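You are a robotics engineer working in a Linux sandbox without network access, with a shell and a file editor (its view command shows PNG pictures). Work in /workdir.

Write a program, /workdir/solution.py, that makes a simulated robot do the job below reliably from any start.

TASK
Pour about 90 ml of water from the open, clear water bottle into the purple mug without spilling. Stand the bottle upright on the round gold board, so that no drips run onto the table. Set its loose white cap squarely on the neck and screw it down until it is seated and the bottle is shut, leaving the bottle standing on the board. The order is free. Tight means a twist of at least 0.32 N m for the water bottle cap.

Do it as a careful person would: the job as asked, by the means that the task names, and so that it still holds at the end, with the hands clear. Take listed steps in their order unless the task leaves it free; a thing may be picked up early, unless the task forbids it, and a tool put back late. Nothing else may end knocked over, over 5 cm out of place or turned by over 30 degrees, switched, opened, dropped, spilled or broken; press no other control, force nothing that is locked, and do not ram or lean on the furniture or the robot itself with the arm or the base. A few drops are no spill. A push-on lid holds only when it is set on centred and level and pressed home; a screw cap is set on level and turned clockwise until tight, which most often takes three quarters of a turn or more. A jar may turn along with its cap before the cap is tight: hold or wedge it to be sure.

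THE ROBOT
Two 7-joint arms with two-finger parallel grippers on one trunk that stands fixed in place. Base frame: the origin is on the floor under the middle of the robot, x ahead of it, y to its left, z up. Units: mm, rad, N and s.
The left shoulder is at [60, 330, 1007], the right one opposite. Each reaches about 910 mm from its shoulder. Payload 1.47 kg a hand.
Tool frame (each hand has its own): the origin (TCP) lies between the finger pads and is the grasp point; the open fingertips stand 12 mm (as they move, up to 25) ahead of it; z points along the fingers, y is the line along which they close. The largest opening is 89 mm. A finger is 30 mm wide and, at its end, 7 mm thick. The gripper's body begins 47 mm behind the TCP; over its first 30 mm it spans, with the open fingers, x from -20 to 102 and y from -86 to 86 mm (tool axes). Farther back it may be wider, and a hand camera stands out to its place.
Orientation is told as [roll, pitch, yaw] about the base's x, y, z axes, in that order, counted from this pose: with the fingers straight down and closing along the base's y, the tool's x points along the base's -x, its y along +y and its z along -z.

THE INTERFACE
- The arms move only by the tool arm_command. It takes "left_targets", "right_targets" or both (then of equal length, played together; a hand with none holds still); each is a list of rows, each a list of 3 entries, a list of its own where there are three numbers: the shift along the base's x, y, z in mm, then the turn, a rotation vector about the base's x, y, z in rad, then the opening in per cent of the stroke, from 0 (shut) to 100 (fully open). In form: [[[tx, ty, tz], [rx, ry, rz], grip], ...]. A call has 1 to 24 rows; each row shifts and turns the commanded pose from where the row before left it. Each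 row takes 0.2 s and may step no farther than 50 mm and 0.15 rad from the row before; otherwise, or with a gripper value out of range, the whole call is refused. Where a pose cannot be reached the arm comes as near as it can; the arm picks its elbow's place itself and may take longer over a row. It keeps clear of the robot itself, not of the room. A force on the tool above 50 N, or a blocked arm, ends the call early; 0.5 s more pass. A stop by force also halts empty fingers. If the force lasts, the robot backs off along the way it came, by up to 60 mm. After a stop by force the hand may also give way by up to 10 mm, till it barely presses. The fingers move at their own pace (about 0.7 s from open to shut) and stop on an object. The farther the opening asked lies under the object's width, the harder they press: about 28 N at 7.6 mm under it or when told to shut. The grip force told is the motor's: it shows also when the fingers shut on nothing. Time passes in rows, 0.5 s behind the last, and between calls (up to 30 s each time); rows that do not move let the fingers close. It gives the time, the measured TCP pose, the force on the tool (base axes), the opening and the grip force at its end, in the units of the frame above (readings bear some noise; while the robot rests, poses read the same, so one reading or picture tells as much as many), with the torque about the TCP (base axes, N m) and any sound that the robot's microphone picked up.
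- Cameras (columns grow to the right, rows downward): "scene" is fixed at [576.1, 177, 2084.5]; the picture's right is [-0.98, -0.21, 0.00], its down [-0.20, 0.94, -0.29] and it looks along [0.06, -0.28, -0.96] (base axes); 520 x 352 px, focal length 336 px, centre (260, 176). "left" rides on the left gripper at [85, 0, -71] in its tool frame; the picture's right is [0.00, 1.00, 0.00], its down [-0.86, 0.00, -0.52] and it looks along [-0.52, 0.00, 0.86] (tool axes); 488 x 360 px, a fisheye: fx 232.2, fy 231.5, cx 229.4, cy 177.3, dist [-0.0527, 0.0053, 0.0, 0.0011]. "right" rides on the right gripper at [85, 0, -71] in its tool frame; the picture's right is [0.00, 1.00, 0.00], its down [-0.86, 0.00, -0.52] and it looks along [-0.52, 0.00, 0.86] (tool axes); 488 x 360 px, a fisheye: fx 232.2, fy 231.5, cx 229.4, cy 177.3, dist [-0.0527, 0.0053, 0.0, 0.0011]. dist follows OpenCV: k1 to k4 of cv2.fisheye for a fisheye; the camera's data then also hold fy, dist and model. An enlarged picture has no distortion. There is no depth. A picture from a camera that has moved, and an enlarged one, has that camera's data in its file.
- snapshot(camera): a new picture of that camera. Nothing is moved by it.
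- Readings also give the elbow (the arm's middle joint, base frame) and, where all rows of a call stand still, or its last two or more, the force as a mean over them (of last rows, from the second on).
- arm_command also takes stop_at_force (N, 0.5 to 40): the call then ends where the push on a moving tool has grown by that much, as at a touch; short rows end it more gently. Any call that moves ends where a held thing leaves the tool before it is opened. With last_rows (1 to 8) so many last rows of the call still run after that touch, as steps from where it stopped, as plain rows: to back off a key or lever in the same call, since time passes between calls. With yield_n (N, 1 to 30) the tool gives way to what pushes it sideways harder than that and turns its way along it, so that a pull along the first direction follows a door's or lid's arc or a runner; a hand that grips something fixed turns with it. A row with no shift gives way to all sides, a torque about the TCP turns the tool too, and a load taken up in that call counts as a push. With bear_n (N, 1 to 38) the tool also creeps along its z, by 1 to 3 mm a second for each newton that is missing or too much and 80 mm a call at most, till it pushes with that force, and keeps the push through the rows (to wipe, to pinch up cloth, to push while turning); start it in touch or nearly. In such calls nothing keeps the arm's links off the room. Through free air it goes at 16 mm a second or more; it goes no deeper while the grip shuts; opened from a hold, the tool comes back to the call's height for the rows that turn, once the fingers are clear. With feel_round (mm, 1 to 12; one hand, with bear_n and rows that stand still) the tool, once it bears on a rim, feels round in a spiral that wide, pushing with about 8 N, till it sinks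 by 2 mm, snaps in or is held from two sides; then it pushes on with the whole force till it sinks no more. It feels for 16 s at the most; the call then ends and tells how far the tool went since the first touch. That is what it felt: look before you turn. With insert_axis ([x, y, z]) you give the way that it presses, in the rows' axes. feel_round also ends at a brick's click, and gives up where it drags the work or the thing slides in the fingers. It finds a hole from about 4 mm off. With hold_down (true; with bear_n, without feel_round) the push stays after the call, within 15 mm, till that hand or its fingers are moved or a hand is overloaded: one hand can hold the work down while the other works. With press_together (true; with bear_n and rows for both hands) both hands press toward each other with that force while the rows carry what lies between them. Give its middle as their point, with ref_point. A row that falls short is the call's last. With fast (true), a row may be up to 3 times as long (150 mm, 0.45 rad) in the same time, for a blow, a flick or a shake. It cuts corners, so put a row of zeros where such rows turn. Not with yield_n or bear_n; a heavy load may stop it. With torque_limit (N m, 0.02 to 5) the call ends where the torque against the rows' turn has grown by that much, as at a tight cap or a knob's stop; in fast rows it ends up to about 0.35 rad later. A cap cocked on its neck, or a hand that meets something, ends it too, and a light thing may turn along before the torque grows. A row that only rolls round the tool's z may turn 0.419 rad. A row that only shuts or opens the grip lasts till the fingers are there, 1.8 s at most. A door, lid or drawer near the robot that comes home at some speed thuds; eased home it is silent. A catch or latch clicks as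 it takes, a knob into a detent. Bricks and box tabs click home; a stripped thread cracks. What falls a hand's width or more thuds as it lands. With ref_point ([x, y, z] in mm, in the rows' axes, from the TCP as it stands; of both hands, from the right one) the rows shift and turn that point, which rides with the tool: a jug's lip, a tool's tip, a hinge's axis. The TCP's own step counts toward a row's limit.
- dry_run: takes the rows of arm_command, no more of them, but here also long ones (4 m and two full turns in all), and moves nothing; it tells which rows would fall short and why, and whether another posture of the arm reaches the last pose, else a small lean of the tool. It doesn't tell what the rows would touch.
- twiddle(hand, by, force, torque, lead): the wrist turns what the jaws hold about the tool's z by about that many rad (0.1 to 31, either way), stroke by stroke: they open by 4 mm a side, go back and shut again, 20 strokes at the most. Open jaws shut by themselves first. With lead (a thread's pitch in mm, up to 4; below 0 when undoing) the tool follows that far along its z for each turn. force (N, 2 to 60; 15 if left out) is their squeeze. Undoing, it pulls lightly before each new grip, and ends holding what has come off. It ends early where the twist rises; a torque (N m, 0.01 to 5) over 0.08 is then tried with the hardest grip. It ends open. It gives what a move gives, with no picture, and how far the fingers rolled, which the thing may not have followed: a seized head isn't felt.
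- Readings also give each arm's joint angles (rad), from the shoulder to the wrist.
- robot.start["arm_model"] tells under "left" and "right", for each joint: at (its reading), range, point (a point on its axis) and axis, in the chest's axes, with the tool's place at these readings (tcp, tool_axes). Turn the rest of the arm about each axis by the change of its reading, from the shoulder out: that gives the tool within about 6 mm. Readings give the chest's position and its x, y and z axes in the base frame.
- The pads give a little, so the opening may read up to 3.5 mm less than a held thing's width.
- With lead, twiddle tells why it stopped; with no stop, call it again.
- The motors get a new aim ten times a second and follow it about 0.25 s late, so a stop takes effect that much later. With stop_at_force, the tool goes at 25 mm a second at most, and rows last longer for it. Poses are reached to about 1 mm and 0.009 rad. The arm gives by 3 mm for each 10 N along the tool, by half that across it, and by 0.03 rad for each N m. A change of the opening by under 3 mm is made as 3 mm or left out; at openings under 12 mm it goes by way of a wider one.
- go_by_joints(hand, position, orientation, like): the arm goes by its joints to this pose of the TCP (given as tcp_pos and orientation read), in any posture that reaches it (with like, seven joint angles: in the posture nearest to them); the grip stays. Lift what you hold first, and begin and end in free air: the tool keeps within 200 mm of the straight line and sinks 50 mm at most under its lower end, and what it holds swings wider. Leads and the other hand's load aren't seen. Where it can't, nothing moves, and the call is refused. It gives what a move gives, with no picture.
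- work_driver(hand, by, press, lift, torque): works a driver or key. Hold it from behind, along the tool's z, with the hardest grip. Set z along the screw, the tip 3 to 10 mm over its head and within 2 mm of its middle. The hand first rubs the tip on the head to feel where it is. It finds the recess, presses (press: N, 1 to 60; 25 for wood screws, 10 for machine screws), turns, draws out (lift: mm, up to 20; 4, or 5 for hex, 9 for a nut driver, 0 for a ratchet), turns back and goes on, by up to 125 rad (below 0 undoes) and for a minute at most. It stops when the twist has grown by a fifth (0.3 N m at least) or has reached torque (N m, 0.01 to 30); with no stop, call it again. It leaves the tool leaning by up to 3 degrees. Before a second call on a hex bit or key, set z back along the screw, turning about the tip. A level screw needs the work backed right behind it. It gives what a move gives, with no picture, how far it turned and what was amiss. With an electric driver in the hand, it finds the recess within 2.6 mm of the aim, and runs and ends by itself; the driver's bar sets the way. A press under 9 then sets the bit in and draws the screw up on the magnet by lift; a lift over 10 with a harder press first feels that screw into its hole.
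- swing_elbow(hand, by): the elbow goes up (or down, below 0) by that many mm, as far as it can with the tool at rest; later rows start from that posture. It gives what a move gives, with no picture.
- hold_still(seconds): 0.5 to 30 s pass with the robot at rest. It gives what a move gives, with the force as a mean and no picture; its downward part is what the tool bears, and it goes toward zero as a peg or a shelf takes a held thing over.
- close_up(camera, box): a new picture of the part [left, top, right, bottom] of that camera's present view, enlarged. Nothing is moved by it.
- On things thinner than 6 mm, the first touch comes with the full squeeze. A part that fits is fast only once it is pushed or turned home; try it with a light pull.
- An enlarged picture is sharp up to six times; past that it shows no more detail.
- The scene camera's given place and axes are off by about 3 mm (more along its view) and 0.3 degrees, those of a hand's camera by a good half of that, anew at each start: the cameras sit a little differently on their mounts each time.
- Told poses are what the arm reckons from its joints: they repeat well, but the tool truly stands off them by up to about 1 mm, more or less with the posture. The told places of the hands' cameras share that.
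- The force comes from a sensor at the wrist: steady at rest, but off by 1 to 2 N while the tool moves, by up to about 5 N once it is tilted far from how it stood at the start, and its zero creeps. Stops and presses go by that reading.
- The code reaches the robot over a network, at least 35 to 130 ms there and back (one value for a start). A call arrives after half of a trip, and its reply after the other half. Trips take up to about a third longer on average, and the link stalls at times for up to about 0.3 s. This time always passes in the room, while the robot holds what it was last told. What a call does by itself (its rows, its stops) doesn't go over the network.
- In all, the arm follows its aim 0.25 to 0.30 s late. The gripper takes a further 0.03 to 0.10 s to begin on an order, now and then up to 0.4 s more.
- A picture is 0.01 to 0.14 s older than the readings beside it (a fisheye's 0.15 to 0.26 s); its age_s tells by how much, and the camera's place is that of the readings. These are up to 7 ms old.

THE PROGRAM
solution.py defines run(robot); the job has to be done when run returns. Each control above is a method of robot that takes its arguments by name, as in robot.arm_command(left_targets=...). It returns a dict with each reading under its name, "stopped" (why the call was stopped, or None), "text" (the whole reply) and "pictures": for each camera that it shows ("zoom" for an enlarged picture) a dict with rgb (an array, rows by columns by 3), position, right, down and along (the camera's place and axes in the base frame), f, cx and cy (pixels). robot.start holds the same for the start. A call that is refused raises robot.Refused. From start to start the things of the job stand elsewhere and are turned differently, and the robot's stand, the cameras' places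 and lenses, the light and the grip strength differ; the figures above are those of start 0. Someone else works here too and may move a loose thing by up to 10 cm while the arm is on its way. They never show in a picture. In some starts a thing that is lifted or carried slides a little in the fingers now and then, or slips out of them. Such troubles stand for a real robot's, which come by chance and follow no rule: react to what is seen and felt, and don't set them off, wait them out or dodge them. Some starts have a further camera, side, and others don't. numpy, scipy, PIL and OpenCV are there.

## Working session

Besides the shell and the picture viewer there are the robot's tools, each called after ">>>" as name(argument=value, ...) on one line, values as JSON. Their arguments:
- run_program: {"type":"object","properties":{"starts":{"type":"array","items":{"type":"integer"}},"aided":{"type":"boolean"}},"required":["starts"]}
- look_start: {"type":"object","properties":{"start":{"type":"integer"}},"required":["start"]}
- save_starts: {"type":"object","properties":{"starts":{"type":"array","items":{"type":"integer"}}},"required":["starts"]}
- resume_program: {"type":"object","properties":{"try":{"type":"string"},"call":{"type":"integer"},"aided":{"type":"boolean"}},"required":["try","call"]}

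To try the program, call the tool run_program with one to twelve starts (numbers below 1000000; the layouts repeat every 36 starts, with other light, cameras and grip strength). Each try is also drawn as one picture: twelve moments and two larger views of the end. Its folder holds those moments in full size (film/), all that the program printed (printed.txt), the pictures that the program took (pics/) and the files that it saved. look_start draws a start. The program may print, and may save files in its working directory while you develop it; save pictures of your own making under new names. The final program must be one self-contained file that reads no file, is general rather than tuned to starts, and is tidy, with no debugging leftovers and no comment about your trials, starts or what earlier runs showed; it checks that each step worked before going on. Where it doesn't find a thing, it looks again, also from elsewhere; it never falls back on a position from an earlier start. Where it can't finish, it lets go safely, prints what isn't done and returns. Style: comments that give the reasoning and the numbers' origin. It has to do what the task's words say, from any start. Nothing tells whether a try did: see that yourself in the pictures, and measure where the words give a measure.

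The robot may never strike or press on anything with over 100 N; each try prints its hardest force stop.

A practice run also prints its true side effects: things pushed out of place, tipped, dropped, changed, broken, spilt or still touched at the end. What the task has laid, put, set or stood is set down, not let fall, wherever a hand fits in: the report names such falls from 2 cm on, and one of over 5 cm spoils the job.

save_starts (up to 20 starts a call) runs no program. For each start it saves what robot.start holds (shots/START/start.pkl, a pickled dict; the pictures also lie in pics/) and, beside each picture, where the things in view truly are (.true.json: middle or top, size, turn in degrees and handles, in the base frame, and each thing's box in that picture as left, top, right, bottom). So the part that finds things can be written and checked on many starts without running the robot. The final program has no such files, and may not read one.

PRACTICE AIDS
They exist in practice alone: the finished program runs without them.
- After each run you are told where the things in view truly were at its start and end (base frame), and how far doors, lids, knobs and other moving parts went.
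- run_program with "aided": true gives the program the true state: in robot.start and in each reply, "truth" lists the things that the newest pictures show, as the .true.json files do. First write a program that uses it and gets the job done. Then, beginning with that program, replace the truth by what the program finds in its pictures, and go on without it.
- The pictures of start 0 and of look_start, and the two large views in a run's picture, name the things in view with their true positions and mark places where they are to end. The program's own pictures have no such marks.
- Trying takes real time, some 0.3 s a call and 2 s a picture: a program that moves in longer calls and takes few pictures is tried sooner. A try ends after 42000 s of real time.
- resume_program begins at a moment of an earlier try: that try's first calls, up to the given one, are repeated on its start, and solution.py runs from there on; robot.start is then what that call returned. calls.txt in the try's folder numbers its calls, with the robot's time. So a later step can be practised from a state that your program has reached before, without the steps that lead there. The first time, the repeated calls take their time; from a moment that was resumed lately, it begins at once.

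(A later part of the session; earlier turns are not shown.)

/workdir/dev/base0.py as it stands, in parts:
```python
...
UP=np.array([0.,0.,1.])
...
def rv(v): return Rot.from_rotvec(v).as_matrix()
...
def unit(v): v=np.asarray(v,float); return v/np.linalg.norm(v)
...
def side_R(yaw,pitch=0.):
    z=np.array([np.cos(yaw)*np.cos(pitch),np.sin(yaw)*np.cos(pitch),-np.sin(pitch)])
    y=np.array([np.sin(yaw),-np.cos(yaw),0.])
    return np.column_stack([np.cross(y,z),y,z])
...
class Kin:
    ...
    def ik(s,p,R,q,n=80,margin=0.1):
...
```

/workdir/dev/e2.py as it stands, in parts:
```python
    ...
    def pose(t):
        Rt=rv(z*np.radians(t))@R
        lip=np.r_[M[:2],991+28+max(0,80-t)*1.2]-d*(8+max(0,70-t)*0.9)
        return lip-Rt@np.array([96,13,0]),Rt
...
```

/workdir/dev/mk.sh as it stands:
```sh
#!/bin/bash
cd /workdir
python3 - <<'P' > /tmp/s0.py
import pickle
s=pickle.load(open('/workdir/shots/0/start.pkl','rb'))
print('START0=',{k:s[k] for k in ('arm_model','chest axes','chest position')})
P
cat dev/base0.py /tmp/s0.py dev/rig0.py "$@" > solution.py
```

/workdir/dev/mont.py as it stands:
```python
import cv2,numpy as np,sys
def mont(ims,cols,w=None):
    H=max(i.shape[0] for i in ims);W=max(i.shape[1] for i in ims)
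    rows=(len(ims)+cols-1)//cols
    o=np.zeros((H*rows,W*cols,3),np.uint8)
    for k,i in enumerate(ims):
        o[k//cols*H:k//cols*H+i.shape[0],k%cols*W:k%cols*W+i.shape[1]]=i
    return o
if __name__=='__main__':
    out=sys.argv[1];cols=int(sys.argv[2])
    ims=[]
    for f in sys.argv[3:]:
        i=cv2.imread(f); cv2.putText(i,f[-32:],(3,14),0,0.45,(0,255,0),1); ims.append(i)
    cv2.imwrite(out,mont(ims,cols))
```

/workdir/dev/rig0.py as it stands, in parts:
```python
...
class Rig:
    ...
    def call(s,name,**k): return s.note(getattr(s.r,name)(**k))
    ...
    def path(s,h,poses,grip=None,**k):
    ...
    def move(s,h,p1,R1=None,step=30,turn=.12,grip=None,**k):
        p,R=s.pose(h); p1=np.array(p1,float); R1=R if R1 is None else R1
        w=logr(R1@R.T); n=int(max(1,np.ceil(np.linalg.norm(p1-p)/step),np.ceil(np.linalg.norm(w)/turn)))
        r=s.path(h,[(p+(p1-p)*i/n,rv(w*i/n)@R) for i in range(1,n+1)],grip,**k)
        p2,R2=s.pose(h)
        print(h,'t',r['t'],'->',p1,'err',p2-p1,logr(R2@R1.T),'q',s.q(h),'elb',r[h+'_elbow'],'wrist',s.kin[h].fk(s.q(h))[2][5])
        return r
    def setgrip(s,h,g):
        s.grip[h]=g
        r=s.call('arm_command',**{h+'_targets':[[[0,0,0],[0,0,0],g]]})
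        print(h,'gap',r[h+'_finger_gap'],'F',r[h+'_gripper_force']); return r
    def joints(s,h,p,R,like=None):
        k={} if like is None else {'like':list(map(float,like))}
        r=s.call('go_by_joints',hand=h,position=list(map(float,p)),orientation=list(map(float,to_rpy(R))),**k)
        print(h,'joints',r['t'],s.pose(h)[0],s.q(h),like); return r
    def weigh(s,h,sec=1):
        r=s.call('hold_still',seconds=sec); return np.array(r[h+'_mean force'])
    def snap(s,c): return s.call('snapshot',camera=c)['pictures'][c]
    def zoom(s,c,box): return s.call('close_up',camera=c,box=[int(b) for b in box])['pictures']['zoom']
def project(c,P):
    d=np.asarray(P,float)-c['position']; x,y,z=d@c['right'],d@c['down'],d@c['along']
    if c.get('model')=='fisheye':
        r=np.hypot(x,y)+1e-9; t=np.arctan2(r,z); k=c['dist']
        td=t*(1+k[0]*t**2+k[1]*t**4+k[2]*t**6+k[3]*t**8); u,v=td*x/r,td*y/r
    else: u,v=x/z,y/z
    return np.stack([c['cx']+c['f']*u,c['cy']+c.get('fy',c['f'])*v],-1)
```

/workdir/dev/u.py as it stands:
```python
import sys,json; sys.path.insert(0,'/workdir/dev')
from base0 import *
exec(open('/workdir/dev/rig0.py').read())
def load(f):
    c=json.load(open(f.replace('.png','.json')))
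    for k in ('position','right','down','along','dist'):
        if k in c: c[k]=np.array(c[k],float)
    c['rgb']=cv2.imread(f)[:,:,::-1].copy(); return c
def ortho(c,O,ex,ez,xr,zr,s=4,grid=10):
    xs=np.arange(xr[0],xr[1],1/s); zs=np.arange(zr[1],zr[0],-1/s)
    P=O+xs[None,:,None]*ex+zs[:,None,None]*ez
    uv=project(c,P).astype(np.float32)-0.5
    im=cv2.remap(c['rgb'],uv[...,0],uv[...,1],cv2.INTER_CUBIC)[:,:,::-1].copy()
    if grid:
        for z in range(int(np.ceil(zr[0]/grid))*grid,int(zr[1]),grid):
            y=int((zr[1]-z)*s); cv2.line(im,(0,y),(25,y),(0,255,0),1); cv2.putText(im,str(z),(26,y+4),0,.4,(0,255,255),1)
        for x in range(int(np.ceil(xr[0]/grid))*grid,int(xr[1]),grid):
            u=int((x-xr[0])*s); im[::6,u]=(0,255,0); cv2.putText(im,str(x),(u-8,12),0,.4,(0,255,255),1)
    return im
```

View /workdir/dev/m1.png

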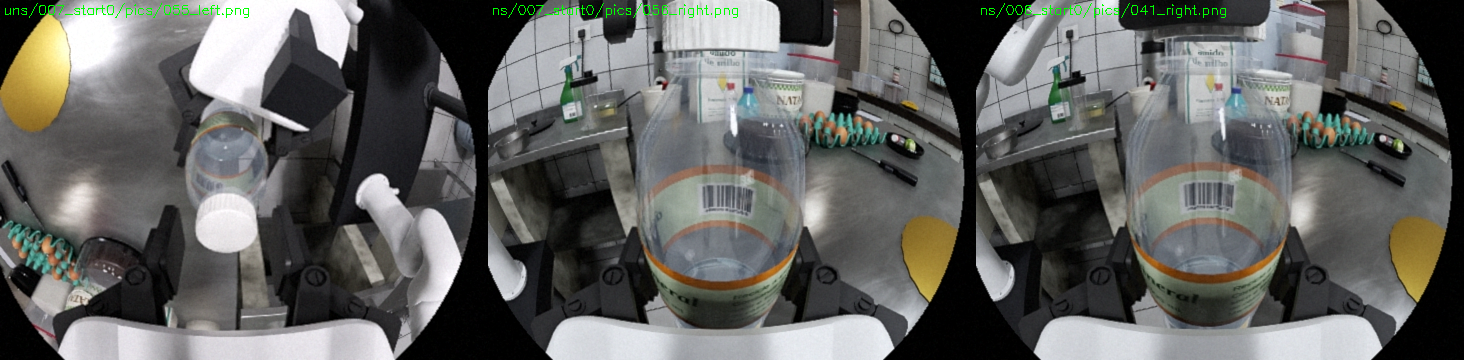

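```bash
cd /workdir; cat > dev/e5.py <<'E'
def brief(r):
    print('  ',' | '.join(l for l in r['text'].split('\n') if not any(k in l for k in ('chest','elbow','joint angles','orient','allow','mean','_torque'))))
def run(robot):
    g=Rig(robot); T=g.truth; g.grip={'left':28,'right':60}
    def tr(): print('   ',[(T[k]['centre'],T[k]['tilt']) for k in ('water bottle','water bottle cap')],g.pose('left')[0],g.pose('right')[0])
    g.setgrip('right',50); g.setgrip('left',20); g.snap('left')
    p0,R=g.pose('left')
    import io,contextlib
    def mv(*a,**k):
        with contextlib.redirect_stdout(io.StringIO()): return g.move(*a,**k)
    for d in ([1,0],[2,0],[3,0],[0,-1.5],[0,-2.5],[-2,0],[0,2],[-4,0]):
        P=p0+[d[0],d[1],0]
        mv('left',P,R); mv('left',P,R)
        r=mv('left',P-[0,0,25],R,stop_at_force=5,step=4)
        print(d,'z',g.pose('left')[0]-p0,g.pose('right')[0],r['left_ft_force'])
        if d in([3,0],[0,-2.5],[-4,0]):
            with contextlib.redirect_stdout(io.StringIO()): r=g.call('arm_command',left_targets=[[[0,0,0],[0,0,0],20]]*2,bear_n=8,feel_round=5)
            brief(r)
        tr()
        mv('left',g.pose('left')[0]*[1,1,0]+[0,0,p0[2]],R,step=10)
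    tr()
E
dev/mk.sh dev/e5.py
```

```text
(no output)
```

>>> resume_program(try="runs/006_start0", call=28, aided=true)

```text
start 0: the program ran to its end; ended at 117 s after 38 calls; force stops 0; side effects: water bottle is still touched; water bottle/cap is still touched; picture: runs/008_start0/film.png
truly, at the start (base frame, mm): water bottle middle [520.0, 235.0, 1006.0], turned -71.0 degrees; purple mug middle [606.0, -446.0, 946.0], turned -161.0 degrees; gold cake board middle [867.0, -63.0, 901.0], turned 20.0 degrees; water bottle cap middle [588.0, -118.0, 907.0], turned 0.0 degrees
truly, at the end (base frame, mm): water bottle middle [498.0, 58.0, 1017.0], turned -88.0 degrees; purple mug middle [606.0, -446.0, 946.0], turned -161.0 degrees; gold cake board middle [867.0, -63.0, 901.0], turned 20.0 degrees; water bottle cap middle [498.0, 58.0, 1153.0], turned 14.0 degrees
0.0, 60.0, 1031.0], 0), ([503.0, 61.0, 1144.0], 0)] [ 503.2   60.3 1163.6] [ 500.1   59.3 1040.1]
[3, 0] z [  1.9  -0.9 -14. ] [ 499.5   58.5 1036.6] [-0.2, -0.1, 0.8]
   t: 73.3 | left_tcp_pos: [505.2, 67.0, 1157.2] | left_ft_force: [-2.0, -1.1, 8.2] | left_finger_gap: 31.6 | left_gripper_force: 26.8 | right_tcp_pos: [499.4, 58.2, 1033.7] | right_ft_force: [0.9, 2.0, -12.7] | right_finger_gap: 58.3 | right_gripper_force: 24.5 | the left tool went since the first touch: [1.2, 5.7, -0.1]
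    [([500.0, 59.0, 1025.0], 1), ([505.0, 67.0, 1137.0], 1)] [ 505.2   67.  1157.2] [ 499.4   58.2 1033.7]
[0, -1.5] z [ -0.4  -1.7 -24.2] [ 499.4   58.6 1035.1] [-1.1, -0.5, 2.5]
    [([500.0, 59.0, 1026.0], 1), ([501.0, 60.0, 1130.0], 1)] [ 501.1   59.4 1149.9] [ 499.4   58.6 1035.1]
[0, -2.5] z [ -0.5  -3.1 -17.4] [ 498.9   58.  1033.3] [-0.2, -0.1, 1.5]
   t: 92.6 | left_tcp_pos: [500.6, 60.5, 1145.8] | left_ft_force: [0.4, -0.4, 2.3] | left_finger_gap: 31.6 | left_gripper_force: 27.4 | right_tcp_pos: [498.8, 58.0, 1031.1] | right_ft_force: [-1.6, 0.9, -7.0] | right_finger_gap: 58.0 | right_gripper_force: 23.6 | the left tool went since the first touch: [0.0, 2.7, -8.3] | stopped in row 2 (left hand): it sank and bears again, or is held from two sides; the commanded pose is now the measured one
    [([499.0, 58.0, 1022.0], 1), ([500.0, 60.0, 1126.0], 2)] [ 500.6   60.5 1145.8] [ 498.8   58.  1031.1]
[-2, 0] z [ -1.4  -0.5 -25.4] [ 498.7   57.5 1029.8] [-0.1, -0.1, 0.3]
    [([499.0, 58.0, 1020.0], 2), ([500.0, 61.0, 1129.0], 1)] [ 500.1   60.6 1148.7] [ 498.7   57.5 1029.8]
[0, 2] z [ -0.5   1.8 -22.8] [ 498.1   57.8 1027.8] [0.3, -0.7, 4.5]
    [([498.0, 58.0, 1018.0], 2), ([501.0, 63.0, 1131.0], 0)] [ 501.    62.9 1151.3] [ 498.1   57.8 1027.8]
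[-4, 0] z [ -4.2  -0.2 -22.8] [ 498.4   57.3 1028.1] [-0.5, -0.3, 4.6]
   t: 115.3 | left_tcp_pos: [498.1, 57.7, 1142.5] | left_ft_force: [0.9, -0.2, 2.4] | left_finger_gap: 31.6 | left_gripper_force: 26.8 | right_tcp_pos: [498.3, 57.1, 1028.3] | right_ft_force: [-1.8, 0.9, -6.8] | right_finger_gap: 58.0 | right_gripper_force: 23.2 | the left tool went since the first touch: [0.6, -3.1, -9.1] | stopped in row 2 (left hand): it sank and bears again, or is held from two sides; the commanded pose is now the measured one
    [([499.0, 58.0, 1018.0], 0), ([498.0, 58.0, 1123.0], 0)] [ 498.1   57.7 1142.5] [ 498.3   57.1 1028.3]
    [([498.0, 58.0, 1017.0], 0), ([498.0, 58.0, 1153.0], 0)] [ 497.9   58.2 1173. ] [ 497.9   57.3 1027. ]
```

```bash
cd /workdir; cat runs/008_start0/printed.txt | cut -c1-700
```

```text
right gap 58.3 F 25.1
left gap 31.6 F 28.2
[1, 0] z [  0.4  -0.3 -16.2] [ 500.8   60.  1042.8] [-0.3, -0.2, 1.9]
    [([501.0, 61.0, 1034.0], 0), ([502.0, 61.0, 1138.0], 0)] [ 501.9   60.8 1157.9] [ 500.8   60.  1042.8]
[2, 0] z [  1.7  -0.8 -10.5] [ 500.1   59.3 1040.1] [0.2, -0.5, 1.4]
    [([500.0, 60.0, 1031.0], 0), ([503.0, 61.0, 1144.0], 0)] [ 503.2   60.3 1163.6] [ 500.1   59.3 1040.1]
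[3, 0] z [  1.9  -0.9 -14. ] [ 499.5   58.5 1036.6] [-0.2, -0.1, 0.8]
   t: 73.3 | left_tcp_pos: [505.2, 67.0, 1157.2] | left_ft_force: [-2.0, -1.1, 8.2] | left_finger_gap: 31.6 | left_gripper_force: 26.8 | right_tcp_pos: [499.4, 58.2, 1033.7] | right_ft_force: [0.9, 2.0, -12.7] | right_finger_gap: 58.3 | right_gripper_force: 24.5 | the left tool went since the first touch: [1.2, 5.7, -0.1]
    [([500.0, 59.0, 1025.0], 1), ([505.0, 67.0, 1137.0], 1)] [ 505.2   67.  1157.2] [ 499.4   58.2 1033.7]
[0, -1.5] z [ -0.4  -1.7 -24.2] [ 499.4   58.6 1035.1] [-1.1, -0.5, 2.5]
    [([500.0, 59.0, 1026.0], 1), ([501.0, 60.0, 1130.0], 1)] [ 501.1   59.4 1149.9] [ 499.4   58.6 1035.1]
[0, -2.5] z [ -0.5  -3.1 -17.4] [ 498.9   58.  1033.3] [-0.2, -0.1, 1.5]
   t: 92.6 | left_tcp_pos: [500.6, 60.5, 1145.8] | left_ft_force: [0.4, -0.4, 2.3] | left_finger_gap: 31.6 | left_gripper_force: 27.4 | right_tcp_pos: [498.8, 58.0, 1031.1] | right_ft_force: [-1.6, 0.9, -7.0] | right_finger_gap: 58.0 | right_gripper_force: 23.6 | the left tool went since the first touch: [0.0, 2.7, -8.3] | stopped in row 2 (left hand): it sank and bears again, or is held from two sides; the commanded pose is now the measured one
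    [([499.0, 58.0, 1022.0], 1), ([500.0, 60.0, 1126.0], 2)] [ 500.6   60.5 1145.8] [ 498.8   58.  1031.1]
[-2, 0] z [ -1.4  -0.5 -25.4] [ 498.7   57.5 1029.8] [-0.1, -0.1, 0.3]
    [([499.0, 58.0, 1020.0], 2), ([500.0, 61.0, 1129.0], 1)] [ 500.1   60.6 1148.7] [ 498.7   57.5 1029.8]
[0, 2] z [ -0.5   1.8 -22.8] [ 498.1   57.8 1027.8] [0.3, -0.7, 4.5]
    [([498.0, 58.0, 1018.0], 2), ([501.0, 63.0, 1131.0], 0)] [ 501.    62.9 1151.3] [ 498.1   57.8 1027.8]
[-4, 0] z [ -4.2  -0.2 -22.8] [ 498.4   57.3 1028.1] [-0.5, -0.3, 4.6]
   t: 115.3 | left_tcp_pos: [498.1, 57.7, 1142.5] | left_ft_force: [0.9, -0.2, 2.4] | left_finger_gap: 31.6 | left_gripper_force: 26.8 | right_tcp_pos: [498.3, 57.1, 1028.3] | right_ft_force: [-1.8, 0.9, -6.8] | right_finger_gap: 58.0 | right_gripper_force: 23.2 | the left tool went since the first touch: [0.6, -3.1, -9.1] | stopped in row 2 (left hand): it sank and bears again, or is held from two sides; the commanded pose is now the measured one
    [([499.0, 58.0, 1018.0], 0), ([498.0, 58.0, 1123.0], 0)] [ 498.1   57.7 1142.5] [ 498.3   57.1 1028.3]
    [([498.0, 58.0, 1017.0], 0), ([498.0, 58.0, 1153.0], 0)] [ 497.9   58.2 1173. ] [ 497.9   57.3 1027. ]
```

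```bash
cd /workdir; cat > dev/e6.py <<'E'
import json
def zoom_at(g,cam,c,P,half):
    u,v=project(c,P); H,W=c['rgb'].shape[:2]
    if not(0<u<W and 0<v<H): return
    return g.zoom(cam,[max(0,u-half),max(0,v-half),min(W,u+half),min(H,v+half)])
def run(robot):
    g=Rig(robot); T=g.truth; sc=robot.start['pictures']['scene']; log=[]
    def keep(tag,c):
        if c is not None: log.append((tag,c,{k:dict(v) for k,v in T.items()}))
        return c
    keep('scene',sc)
    keep('scene_mug',zoom_at(g,'scene',sc,np.r_[T['purple mug']['centre'][:2],980],34))
    for h,s in (('left',1),('right',-1)):
        sh=np.array([60,330*s,1007.]); b=-s*0.15
        p=sh+470*np.array([np.cos(b),np.sin(b),0]); p[2]=1200; R=side_R(b-s*.45)
        q=g.kin[h].ik(p,R,[0.2,-0.5,-0.1,2.5,2.0,0.8,-2.1]); g.joints(h,p,R,q)
    for h in ('left','right'):
        c=keep(h,g.snap(h))
        keep(h+'_bottle',zoom_at(g,h,c,T['water bottle']['centre'],60 if h=='right' else 80))
        if 'water bottle cap' in T: keep(h+'_cap',zoom_at(g,h,c,T['water bottle cap']['centre'],36))
    keep('scene2',g.snap('scene'))
    pickle.dump(log,open('log.pkl','wb'))
E
dev/mk.sh dev/e6.py
```

```text
(no output)
```

>>> run_program(starts=[101,102,103,104,105,106,107,108,109,110,111,113], aided=true)

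```text
start 101: the program ran to its end; ended at 7 s after 10 calls; force stops 0; side effects: none; picture: runs/009_start101/film.png
truly, at the start (base frame, mm): water bottle middle [875.0, 210.0, 1006.0], turned 45.0 degrees; purple mug middle [816.0, -434.0, 946.0], turned 163.0 degrees; gold cake board middle [876.0, -108.0, 901.0], turned 124.0 degrees
truly, at the end (base frame, mm): water bottle middle [875.0, 210.0, 1006.0], turned 45.0 degrees; purple mug middle [816.0, -434.0, 946.0], turned 163.0 degrees; gold cake board middle [876.0, -108.0, 901.0], turned 124.0 degrees; water bottle cap middle [638.0, -118.0, 907.0], turned 0.0 degrees; clear cake dome middle [832.0, 422.0, 949.0], turned 0.0 degrees; chocolate cake middle [832.0, 422.0, 934.0], turned 0.0 degrees
left joints 3.1 [ 524.7  260.  1199.6] [ 0.087 -0.613 -0.113  2.51   1.96   0.661 -2.128] [ 0.106 -0.614 -0.125  2.508  1.956  0.649 -2.129]
right joints 6.2 [ 524.5 -260.7 1199.9] [ 0.087 -0.613 -0.113  2.508  1.953  0.661 -2.124] [ 0.106 -0.614 -0.125  2.508  1.956  0.649 -2.129]

start 102: the program ran to its end; ended at 10 s after 10 calls; force stops 0; side effects: none; picture: runs/009_start102/film.png
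truly, at the start (base frame, mm): water bottle middle [686.0, 112.0, 1006.0], turned 99.0 degrees; purple mug middle [678.0, -336.0, 946.0], turned -175.0 degrees; gold cake board middle [854.0, -125.0, 901.0], turned -81.0 degrees; shaker lid middle [285.0, 730.0, 1093.0], turned 0.0 degrees; shaker cup middle [285.0, 730.0, 1005.0], turned 0.0 degrees; sanitiser spray trigger middle [232.0, 900.0, 1145.0], turned to -0.0 degrees (shut 0.0, open 20.0); red spatula middle [552.0, 746.0, 971.0], turned 0.0 degrees; water bottle cap middle [538.0, -168.0, 907.0], turned 0.0 degrees; icing tub middle [552.0, 770.0, 952.0], turned 0.0 degrees; lid middle [708.0, 530.0, 1028.0], turned 0.0 degrees; sponge middle [325.0, 855.0, 940.0]; soap dish middle [325.0, 855.0, 947.0], turned 0.0 degrees; corn starch sack middle [727.0, 660.0, 1074.0], turned 0.0 degrees; sanitiser spray middle [195.0, 900.0, 1055.0], turned -180.0 degrees; vanilla essence bottle middle [708.0, 530.0, 966.0], turned 0.0 degrees; blender switch middle [565.0, 905.0, 1000.0], turned to 0.0 degrees (shut 0.0, open 60.0)
truly, at the end (base frame, mm): water bottle middle [686.0, 112.0, 1006.0], turned 99.0 degrees; purple mug middle [678.0, -336.0, 946.0], turned -175.0 degrees; gold cake board middle [854.0, -125.0, 901.0], turned -81.0 degrees; water bottle cap middle [538.0, -168.0, 907.0], turned 0.0 degrees; clear cake dome middle [732.0, 372.0, 949.0], turned 0.0 degrees; chocolate cake middle [732.0, 372.0, 934.0], turned 0.0 degrees; lid middle [708.0, 530.0, 1028.0], turned 0.0 degrees; black cake base middle [732.0, 372.0, 910.0], turned 0.0 degrees; vanilla essence bottle middle [708.0, 530.0, 966.0], turned 0.0 degrees; lid middle [770.0, 538.0, 1011.0], turned 0.0 degrees
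truly, parts that move: sanitiser spray trigger turns from 0 (shut) to 20 (open) degrees: -0 at the start, -0 to -0 on the way, -0 at the end; blender switch turns from 0 (shut) to 60 (open) degrees: 0 at the start, 0 to 0 on the way, 0 at the end
left joints 6.0 [ 525.3  259.8 1199.8] [ 0.08  -0.609 -0.106  2.508  1.962  0.665 -2.122] [ 0.106 -0.614 -0.126  2.507  1.956  0.649 -2.128]
right joints 9.2 [ 524.6 -260.6 1200.1] [ 0.084 -0.614 -0.112  2.51   1.953  0.66  -2.117] [ 0.106 -0.613 -0.124  2.507  1.958  0.648 -2.13 ]

start 103: the program ran to its end; ended at 7 s after 10 calls; force stops 0; side effects: none; picture: runs/009_start103/film.png
truly, at the start (base frame, mm): water bottle middle [614.0, 55.0, 1006.0], turned 2.0 degrees; purple mug middle [528.0, -254.0, 946.0], turned -171.0 degrees; gold cake board middle [803.0, 13.0, 901.0], turned -179.0 degrees; water bottle cap middle [538.0, -68.0, 907.0], turned 0.0 degrees
truly, at the end (base frame, mm): water bottle middle [614.0, 55.0, 1006.0], turned 2.0 degrees; purple mug middle [528.0, -254.0, 946.0], turned -171.0 degrees; gold cake board middle [803.0, 13.0, 901.0], turned -179.0 degrees; water bottle cap middle [538.0, -68.0, 907.0], turned 0.0 degrees; clear cake dome middle [732.0, 472.0, 949.0], turned 0.0 degrees; chocolate cake middle [732.0, 472.0, 934.0], turned 0.0 degrees; black cake base middle [732.0, 472.0, 910.0], turned 0.0 degrees
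left joints 3.0 [ 524.7  259.5 1199.9] [ 0.084 -0.611 -0.11   2.51   1.965  0.665 -2.131] [ 0.106 -0.613 -0.125  2.507  1.957  0.65  -2.13 ]
right joints 6.3 [ 525.1 -259.7 1199.6] [ 0.08  -0.611 -0.103  2.506  1.958  0.656 -2.119] [ 0.106 -0.613 -0.125  2.507  1.958  0.649 -2.13 ]

start 104: the program ran to its end; ended at 7 s after 10 calls; force stops 0; side effects: none; picture: runs/009_start104/film.png
truly, at the start (base frame, mm): water bottle middle [707.0, 108.0, 1006.0], turned -155.0 degrees; purple mug middle [818.0, -364.0, 946.0], turned 151.0 degrees; gold cake board middle [844.0, -150.0, 901.0], turned 2.0 degrees; water bottle cap middle [638.0, -168.0, 907.0], turned 0.0 degrees
truly, at the end (base frame, mm): water bottle middle [707.0, 108.0, 1006.0], turned -155.0 degrees; purple mug middle [818.0, -364.0, 946.0], turned 151.0 degrees; gold cake board middle [844.0, -150.0, 901.0], turned 2.0 degrees; water bottle cap middle [638.0, -168.0, 907.0], turned 0.0 degrees; clear cake dome middle [832.0, 372.0, 949.0], turned 0.0 degrees; chocolate cake middle [832.0, 372.0, 934.0], turned 0.0 degrees; lid middle [808.0, 530.0, 1028.0], turned 0.0 degrees; black cake base middle [832.0, 372.0, 910.0], turned 0.0 degrees
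left joints 3.2 [ 524.7  260.1 1199.3] [ 0.084 -0.611 -0.112  2.51   1.953  0.663 -2.121] [ 0.106 -0.613 -0.125  2.507  1.957  0.649 -2.129]
right joints 6.5 [ 524.8 -260.1 1199. ] [ 0.086 -0.613 -0.112  2.508  1.951  0.658 -2.117] [ 0.106 -0.613 -0.125  2.507  1.957  0.649 -2.129]

start 105: the program ran to its end; ended at 7 s after 10 calls; force stops 0; side effects: none; picture: runs/009_start105/film.png
truly, at the start (base frame, mm): water bottle middle [547.0, 233.0, 1006.0], turned -124.0 degrees; purple mug middle [682.0, -382.0, 946.0], turned -24.0 degrees; gold cake board middle [857.0, -112.0, 901.0], turned -105.0 degrees; water bottle cap middle [588.0, -168.0, 907.0], turned 0.0 degrees
truly, at the end (base frame, mm): water bottle middle [547.0, 233.0, 1006.0], turned -124.0 degrees; purple mug middle [682.0, -382.0, 946.0], turned -24.0 degrees; gold cake board middle [857.0, -112.0, 901.0], turned -105.0 degrees; water bottle cap middle [588.0, -168.0, 907.0], turned 0.0 degrees; clear cake dome middle [782.0, 372.0, 949.0], turned 0.0 degrees; chocolate cake middle [782.0, 372.0, 934.0], turned 0.0 degrees; lid middle [758.0, 530.0, 1028.0], turned 0.0 degrees; black cake base middle [782.0, 372.0, 910.0], turned 0.0 degrees; vanilla essence bottle middle [758.0, 530.0, 966.0], turned 0.0 degrees; lid middle [820.0, 538.0, 1011.0], turned 0.0 degrees
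left joints 3.3 [ 524.7  260.3 1199.6] [ 0.082 -0.613 -0.108  2.51   1.96   0.66  -2.128] [ 0.106 -0.613 -0.125  2.507  1.957  0.649 -2.129]
right joints 6.4 [ 524.8 -259.9 1200.1] [ 0.086 -0.611 -0.113  2.508  1.955  0.667 -2.124] [ 0.106 -0.613 -0.125  2.507  1.956  0.649 -2.129]

start 106: the program ran to its end; ended at 7 s after 9 calls; force stops 0; side effects: none; picture: runs/009_start106/film.png
truly, at the start (base frame, mm): water bottle middle [519.0, 287.0, 1006.0], turned -162.0 degrees; purple mug middle [683.0, -374.0, 946.0], turned 102.0 degrees; gold cake board middle [878.0, -62.0, 901.0], turned -18.0 degrees; water bottle cap middle [538.0, -118.0, 907.0], turned 0.0 degrees
truly, at the end (base frame, mm): water bottle middle [519.0, 287.0, 1006.0], turned -162.0 degrees; purple mug middle [683.0, -374.0, 946.0], turned 102.0 degrees; gold cake board middle [878.0, -62.0, 901.0], turned -18.0 degrees; water bottle cap middle [538.0, -118.0, 907.0], turned 0.0 degrees; clear cake dome middle [732.0, 422.0, 949.0], turned 0.0 degrees; chocolate cake middle [732.0, 422.0, 934.0], turned 0.0 degrees; black cake base middle [732.0, 422.0, 910.0], turned 0.0 degrees; lid middle [708.0, 580.0, 1028.0], turned 0.0 degrees; vanilla essence bottle middle [708.0, 580.0, 966.0], turned 0.0 degrees; lid middle [770.0, 588.0, 1011.0], turned 0.0 degrees
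left joints 3.1 [ 524.6  260.4 1199.6] [ 0.086 -0.613 -0.112  2.508  1.957  0.66  -2.122] [ 0.106 -0.612 -0.125  2.507  1.958  0.649 -2.13 ]
right joints 6.1 [ 524.7 -260.4 1199.6] [ 0.086 -0.611 -0.113  2.508  1.953  0.665 -2.124] [ 0.106 -0.612 -0.125  2.507  1.957  0.65  -2.13 ]

start 107: the program ran to its end; ended at 7 s after 10 calls; force stops 0; side effects: none; picture: runs/009_start107/film.png
truly, at the start (base frame, mm): water bottle middle [613.0, 259.0, 1006.0], turned -52.0 degrees; purple mug middle [696.0, -367.0, 946.0], turned 133.0 degrees; gold cake board middle [802.0, -72.0, 901.0], turned -172.0 degrees
truly, at the end (base frame, mm): water bottle middle [613.0, 259.0, 1006.0], turned -52.0 degrees; purple mug middle [696.0, -367.0, 946.0], turned 133.0 degrees; gold cake board middle [802.0, -72.0, 901.0], turned -172.0 degrees; water bottle cap middle [638.0, -168.0, 907.0], turned 0.0 degrees; clear cake dome middle [832.0, 372.0, 949.0], turned 0.0 degrees; chocolate cake middle [832.0, 372.0, 934.0], turned 0.0 degrees; lid middle [808.0, 530.0, 1028.0], turned 0.0 degrees; black cake base middle [832.0, 372.0, 910.0], turned 0.0 degrees
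left joints 3.1 [ 524.4  259.8 1199.5] [ 0.086 -0.613 -0.113  2.51   1.955  0.665 -2.126] [ 0.106 -0.613 -0.125  2.507  1.957  0.649 -2.13 ]
right joints 6.1 [ 524.7 -260.5 1200.2] [ 0.084 -0.613 -0.11   2.508  1.955  0.658 -2.121] [ 0.106 -0.613 -0.125  2.507  1.957  0.649 -2.13 ]

start 108: the program ran to its end; ended at 7 s after 10 calls; force stops 0; side effects: none; picture: runs/009_start108/film.png
truly, at the start (base frame, mm): water bottle middle [520.0, 235.0, 1006.0], turned -71.0 degrees; purple mug middle [606.0, -446.0, 946.0], turned -161.0 degrees; gold cake board middle [867.0, -63.0, 901.0], turned 20.0 degrees
truly, at the end (base frame, mm): water bottle middle [520.0, 235.0, 1006.0], turned -71.0 degrees; purple mug middle [606.0, -446.0, 946.0], turned -161.0 degrees; gold cake board middle [867.0, -63.0, 901.0], turned 20.0 degrees; water bottle cap middle [588.0, -118.0, 907.0], turned 0.0 degrees; clear cake dome middle [782.0, 422.0, 949.0], turned 0.0 degrees; chocolate cake middle [782.0, 422.0, 934.0], turned 0.0 degrees; black cake base middle [782.0, 422.0, 910.0], turned 0.0 degrees; lid middle [758.0, 580.0, 1028.0], turned 0.0 degrees
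left joints 3.2 [ 524.1  260.2 1200. ] [ 0.082 -0.614 -0.108  2.51   1.955  0.66  -2.119] [ 0.106 -0.613 -0.125  2.507  1.957  0.649 -2.129]
right joints 6.3 [ 524.4 -259.6 1200.2] [ 0.089 -0.614 -0.11   2.51   1.962  0.654 -2.128] [ 0.106 -0.614 -0.125  2.508  1.957  0.649 -2.13 ]

start 109: the program ran to its end; ended at 8 s after 10 calls; force stops 0; side effects: none; picture: runs/009_start109/film.png
truly, at the start (base frame, mm): water bottle middle [531.0, 107.0, 1006.0], turned 34.0 degrees; purple mug middle [799.0, -344.0, 946.0], turned -171.0 degrees; gold cake board middle [794.0, 57.0, 901.0], turned 174.0 degrees; water bottle cap middle [588.0, -118.0, 907.0], turned 0.0 degrees
truly, at the end (base frame, mm): water bottle middle [531.0, 107.0, 1006.0], turned 34.0 degrees; purple mug middle [799.0, -344.0, 946.0], turned -171.0 degrees; gold cake board middle [794.0, 57.0, 901.0], turned 174.0 degrees; water bottle cap middle [588.0, -118.0, 907.0], turned 0.0 degrees; clear cake dome middle [782.0, 422.0, 949.0], turned 0.0 degrees; chocolate cake middle [782.0, 422.0, 934.0], turned 0.0 degrees; black cake base middle [782.0, 422.0, 910.0], turned 0.0 degrees; lid middle [758.0, 580.0, 1028.0], turned 0.0 degrees
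left joints 3.2 [ 524.6  260.7 1199.6] [ 0.082 -0.611 -0.11   2.51   1.96   0.665 -2.126] [ 0.106 -0.613 -0.125  2.507  1.957  0.649 -2.13 ]
right joints 6.5 [ 524.9 -260.5 1199.7] [ 0.084 -0.611 -0.112  2.51   1.96   0.665 -2.124] [ 0.106 -0.613 -0.125  2.507  1.956  0.649 -2.129]

start 110: the program ran to its end; ended at 6 s after 10 calls; force stops 0; side effects: none; picture: runs/009_start110/film.png
truly, at the start (base frame, mm): water bottle middle [539.0, 257.0, 1006.0], turned -109.0 degrees; purple mug middle [633.0, -466.0, 946.0], turned 18.0 degrees; gold cake board middle [859.0, -53.0, 901.0], turned -7.0 degrees
truly, at the end (base frame, mm): water bottle middle [539.0, 257.0, 1006.0], turned -109.0 degrees; purple mug middle [633.0, -466.0, 946.0], turned 18.0 degrees; gold cake board middle [859.0, -53.0, 901.0], turned -7.0 degrees; water bottle cap middle [588.0, -118.0, 907.0], turned 0.0 degrees; clear cake dome middle [782.0, 422.0, 949.0], turned 0.0 degrees; chocolate cake middle [782.0, 422.0, 934.0], turned 0.0 degrees; black cake base middle [782.0, 422.0, 910.0], turned 0.0 degrees; lid middle [758.0, 580.0, 1028.0], turned 0.0 degrees
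left joints 3.0 [ 524.2  260.3 1199.2] [ 0.086 -0.614 -0.112  2.51   1.951  0.66  -2.117] [ 0.106 -0.613 -0.125  2.508  1.957  0.649 -2.13 ]
right joints 5.9 [ 524.8 -260.1 1200.2] [ 0.082 -0.611 -0.11   2.508  1.962  0.665 -2.126] [ 0.106 -0.614 -0.125  2.508  1.957  0.649 -2.129]

start 111: the program ran to its end; ended at 7 s after 10 calls; force stops 0; side effects: none; picture: runs/009_start111/film.png
truly, at the start (base frame, mm): water bottle middle [705.0, 263.0, 1006.0], turned 88.0 degrees; purple mug middle [675.0, -356.0, 946.0], turned -61.0 degrees; gold cake board middle [778.0, 79.0, 901.0], turned 175.0 degrees; water bottle cap middle [588.0, -68.0, 907.0], turned 0.0 degrees
truly, at the end (base frame, mm): water bottle middle [705.0, 263.0, 1006.0], turned 88.0 degrees; purple mug middle [675.0, -356.0, 946.0], turned -61.0 degrees; gold cake board middle [778.0, 79.0, 901.0], turned 175.0 degrees; water bottle cap middle [588.0, -68.0, 907.0], turned 0.0 degrees; clear cake dome middle [782.0, 472.0, 949.0], turned 0.0 degrees; chocolate cake middle [782.0, 472.0, 934.0], turned 0.0 degrees; black cake base middle [782.0, 472.0, 910.0], turned 0.0 degrees
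left joints 3.3 [ 524.5  260.  1199.8] [ 0.087 -0.613 -0.11   2.51   1.965  0.658 -2.128] [ 0.106 -0.614 -0.125  2.508  1.956  0.649 -2.129]
right joints 6.3 [ 524.2 -259.9 1199.8] [ 0.082 -0.613 -0.11   2.51   1.95   0.665 -2.117] [ 0.106 -0.614 -0.125  2.508  1.957  0.649 -2.129]

start 113: the program ran to its end; ended at 7 s after 10 calls; force stops 0; side effects: none; picture: runs/009_start113/film.png
truly, at the start (base frame, mm): water bottle middle [914.0, 168.0, 1006.0], turned 122.0 degrees; purple mug middle [333.0, -92.0, 946.0], turned 156.0 degrees; gold cake board middle [897.0, -124.0, 901.0], turned -39.0 degrees; water bottle cap middle [544.0, 137.0, 907.0], turned -45.0 degrees
truly, at the end (base frame, mm): water bottle middle [914.0, 168.0, 1006.0], turned 122.0 degrees; purple mug middle [333.0, -92.0, 946.0], turned 156.0 degrees; gold cake board middle [897.0, -124.0, 901.0], turned -39.0 degrees; water bottle cap middle [544.0, 137.0, 907.0], turned -45.0 degrees
left joints 3.2 [ 525.   260.5 1199.8] [ 0.084 -0.611 -0.112  2.51   1.96   0.663 -2.122] [ 0.106 -0.614 -0.125  2.508  1.957  0.649 -2.129]
right joints 6.3 [ 524.7 -259.6 1199.7] [ 0.08  -0.611 -0.108  2.51   1.96   0.667 -2.124] [ 0.106 -0.614 -0.125  2.508  1.957  0.649 -2.129]
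```

```bash
cd /workdir; ls runs; ls runs/*start101; cat runs/*start101/printed.txt
```

```text
003_start0
004_start0
005_start0
006_start0
007_start0
008_start0
009_start101
009_start102
009_start103
009_start104
009_start105
009_start106
009_start107
009_start108
009_start109
009_start110
009_start111
009_start113
calls.txt
film
film.png
log.pkl
pics
printed.txt
solution.py
left joints 3.1 [ 524.7  260.  1199.6] [ 0.087 -0.613 -0.113  2.51   1.96   0.661 -2.128] [ 0.106 -0.614 -0.125  2.508  1.956  0.649 -2.129]
right joints 6.2 [ 524.5 -260.7 1199.9] [ 0.087 -0.613 -0.113  2.508  1.953  0.661 -2.124] [ 0.106 -0.614 -0.125  2.508  1.956  0.649 -2.129]
```

```bash
cd /workdir; cat > dev/p2.py <<'E'
from u import *
from mont import mont
import glob
ims=[]
for d in sorted(glob.glob('runs/009_*')):
    L={t:(c,T) for t,c,T in pickle.load(open(d+'/log.pkl','rb'))}
    if 'right_bottle' not in L: print(d); continue
    c,T=L['right_bottle']; O=np.r_[T['water bottle']['centre'][:2],900.]
    v=unit((O-c['position'])*[1,1,0]); ims.append(ortho(c,O,np.cross(v,UP),UP,(-50,45),(-25,225),2,grid=20))
top=np.hstack(ims)
ws=[]
for d in sorted(glob.glob('runs/009_*'))[:12:3]+['runs/009_start113']:
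    L={t:(c,T) for t,c,T in pickle.load(open(d+'/log.pkl','rb'))}
    ws.append(np.vstack([L['left'][0]['rgb'][:,:,::-1],L['right'][0]['rgb'][:,:,::-1]]))
w=np.hstack(ws); w=cv2.resize(w,(top.shape[1],int(w.shape[0]*top.shape[1]/w.shape[1])))
cv2.imwrite('dev/m1.png',np.vstack([top,w]))
E
python3 dev/p2.py
```

```text
(no output)
```

View /workdir/dev/m1.png

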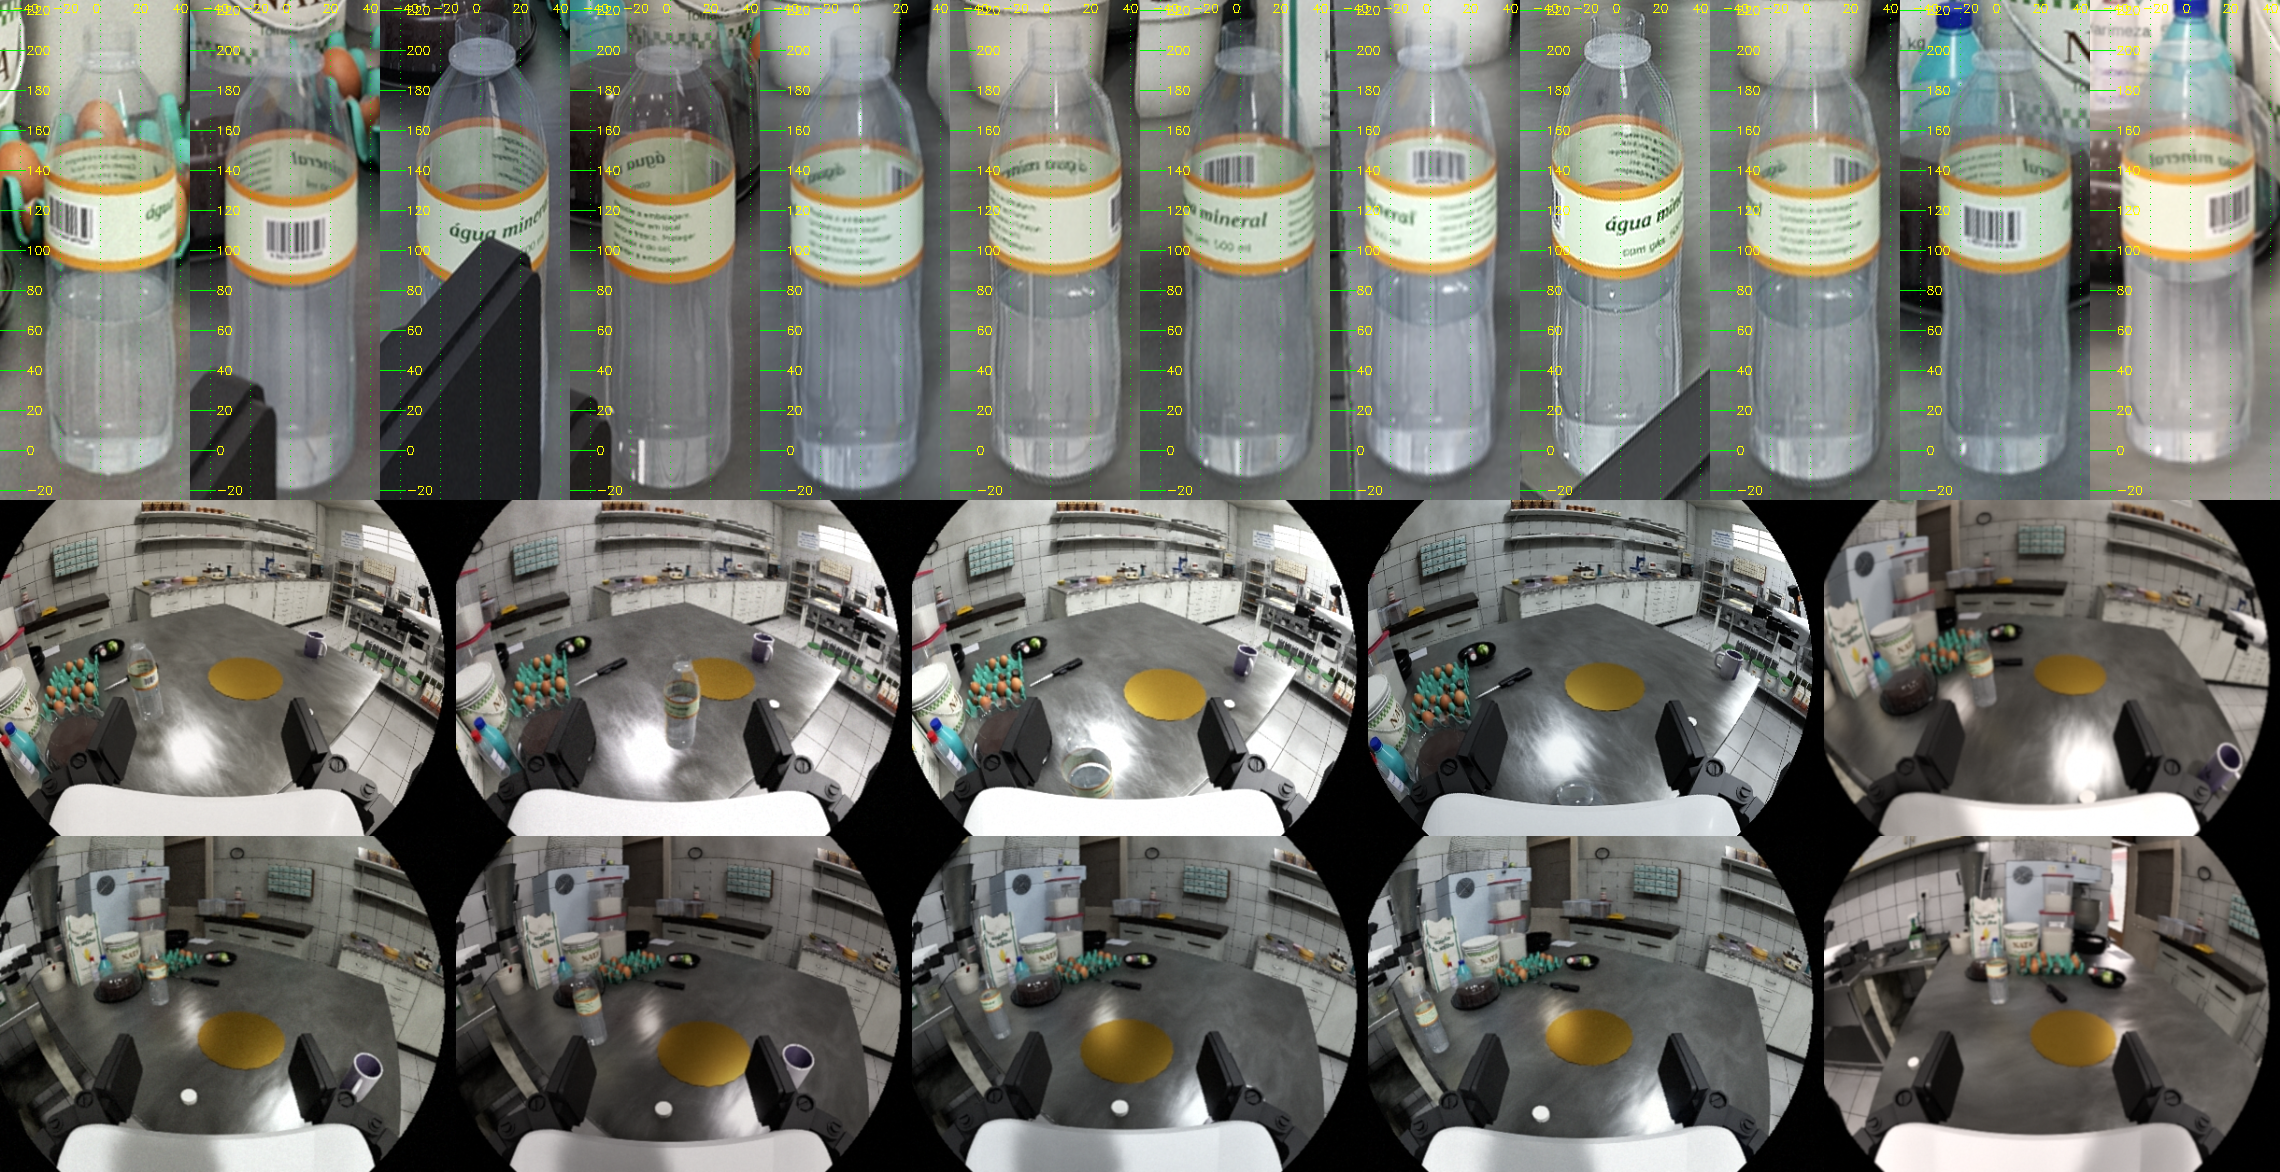

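```bash
cd /workdir; cat > dev/p3.py <<'E'
import numpy as np
H=[0,3,10,25,40,55,68,85,100,147,175,193,211.5]; RO=[24,28,31,32.3,31.5,30.3,29.8,31,32.2,32.2,26.5,13.7,13.5]
h=np.arange(2.25,211.5,.5); r=np.interp(h,H,RO)-2
def V(t):
    t=np.radians(t); d=np.clip((11.5-(211.5-h)/np.tan(t))/r,-1,1)
    return (r*r*(np.arccos(d)-d*np.sqrt(1-d*d))).sum()*.5/1000
print([(l,round((np.pi*r*r)[h<l].sum()*.5/1000)) for l in (46,60,78,100,110,120,130,147,211)])
print([(t,round(V(t))) for t in (50,55,60,65,70,72,74,76,78,80,82,84,86,88,90,92,94,96)])
hh=np.arange(0,211.5,1); ro=np.interp(hh,H,RO); ro[(hh>=194)&(hh<=199)]=16.5
for back in (15,20,24):
  out=[]
  for t in (50,60,65,70,75,80,85,90,95):
    a=np.radians(t); s=211.5-hh; e=ro-13.5
    x=back+s*np.sin(a)-e*np.cos(a); z=-s*np.cos(a)-e*np.sin(a)
    top=np.where((x>31)&(x<42),0,np.where((x>=42)&(x<80),-9,-91)); top[x<=31]=-50
    out.append((t,round((top-z).max())))
  print(back,out)
E
python3 dev/p3.py
```

```text
[(46, 118), (60, 154), (78, 199), (100, 258), (110, 287), (120, 315), (130, 344), (147, 393), (211, 486)]
[(50, 478), (55, 473), (60, 465), (65, 452), (70, 431), (72, 420), (74, 405), (76, 388), (78, 364), (80, 330), (82, 291), (84, 248), (86, 205), (88, 161), (90, 120), (92, 82), (94, 49), (96, 27)]
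15 [(50, 70), (60, 50), (65, 42), (70, 34), (75, 28), (80, 21), (85, 15), (90, 10), (95, 4)]
20 [(50, 65), (60, 47), (65, 39), (70, 33), (75, 26), (80, 20), (85, 14), (90, 9), (95, 3)]
24 [(50, 62), (60, 44), (65, 38), (70, 31), (75, 25), (80, 19), (85, 13), (90, 8), (95, 3)]
```

```bash
cd /workdir; cat > dev/e7.py <<'E'
import io,contextlib
def zoom_at(g,cam,c,P,half):
    u,v=project(c,P); H,W=c['rgb'].shape[:2]
    return g.zoom(cam,[max(0,u-half),max(0,v-half),min(W,u+half),min(H,v+half)])
def run(robot):
    g=Rig(robot); T=g.truth; sc=robot.start['pictures']['scene']; log=[]
    def mv(*a,**k):
        with contextlib.redirect_stdout(io.StringIO()): return g.move(*a,**k)
    B=np.array(T['water bottle']['centre']); M=np.array(T['purple mug']['centre'])
    sh=np.array([60,-330,1007.]); GH=125
    def rad(p): return np.arctan2(p[1]-sh[1],p[0]-sh[0])
    with contextlib.redirect_stdout(io.StringIO()):
      for h,s in (('left',1),('right',-1)):
        b=-s*0.15 if h=='right' else 0.3
        p=np.array([60,330*s,1007.])+470*np.array([np.cos(b),np.sin(b),0]); p[2]=1200; R=side_R(b-s*.45)
        g.joints(h,p,R,g.kin[h].ik(p,R,[0.2,-0.5,-0.1,2.5,2.0,0.8,-2.1]))
    R=side_R(rad(B)+.4); G=np.r_[B[:2],900+GH]
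    mv('right',G-R[:,2]*110+[0,0,130],R); mv('right',G-R[:,2]*110,R); mv('right',G,R,step=20); mv('right',G,R)
    w0=g.weigh('right',1)
    g.setgrip('right',55)
    mv('right',G+[0,0,20],R,step=10); print('weight',g.weigh('right',1)-w0)
    mv('right',G+[0,0,125],R)
    yaw=rad(M)+.55; R=side_R(yaw); d=R[:,1]; z=R[:,2]
    mid=np.array([640,-80,1150.]); mv('right',mid,side_R(rad(mid)+.5))
    def pose(t):
        Rt=rv(z*np.radians(t))@R
        lip=np.r_[M[:2],991+np.interp(t,[0,50,60,70,80,85,90,95],[235,95,62,40,24,18,13,9])]-d*22
        return lip-Rt@np.array([211.5-GH,13.5,0]),Rt
    mv('right',*pose(0))
    g.path('right',[pose(a) for a in np.linspace(0,60,13)[1:]])
    def view(tag):
        Rt=pose(60)[1]; ray=unit([-0.36,0.70,0.6]); cam=np.r_[M[:2],991]-Rt@ray*200
        mv('right',cam-Rt@np.array([85,0,-71]),Rt); g.weigh('right',.5)
        c=g.snap('right'); k=zoom_at(g,'right',c,np.r_[M[:2],975],62); log.append((tag,c,k,M))
        print(tag,'w',g.weigh('right',1),T['water bottle']['tilt'],cam-M)
        mv('right',*pose(60))
    view(0)
    for top in (86,88,89.5,91):
        g.path('right',[pose(a) for a in [65,70,74,77,79]+list(np.linspace(80,top,5))])
        ws=[]
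        for i in range(5):
            if i==0: zoom_at(g,'scene',sc,np.r_[M[:2],991],25); g.snap('right')
            ws.append(g.weigh('right',.5)[2])
        Rm=g.pose('right')[1]
        print(top,np.degrees(np.arccos(Rm[2,0])).round(2),ws)
        g.path('right',[pose(a) for a in np.linspace(top,60,7)[1:]])
        view(top)
    g.path('right',[pose(a) for a in np.linspace(60,0,13)[1:]])
    zoom_at(g,'scene',sc,np.r_[M[:2],960],40)
    pickle.dump(log,open('log.pkl','wb'))
E
dev/mk.sh dev/e7.py
```

```text
(no output)
```

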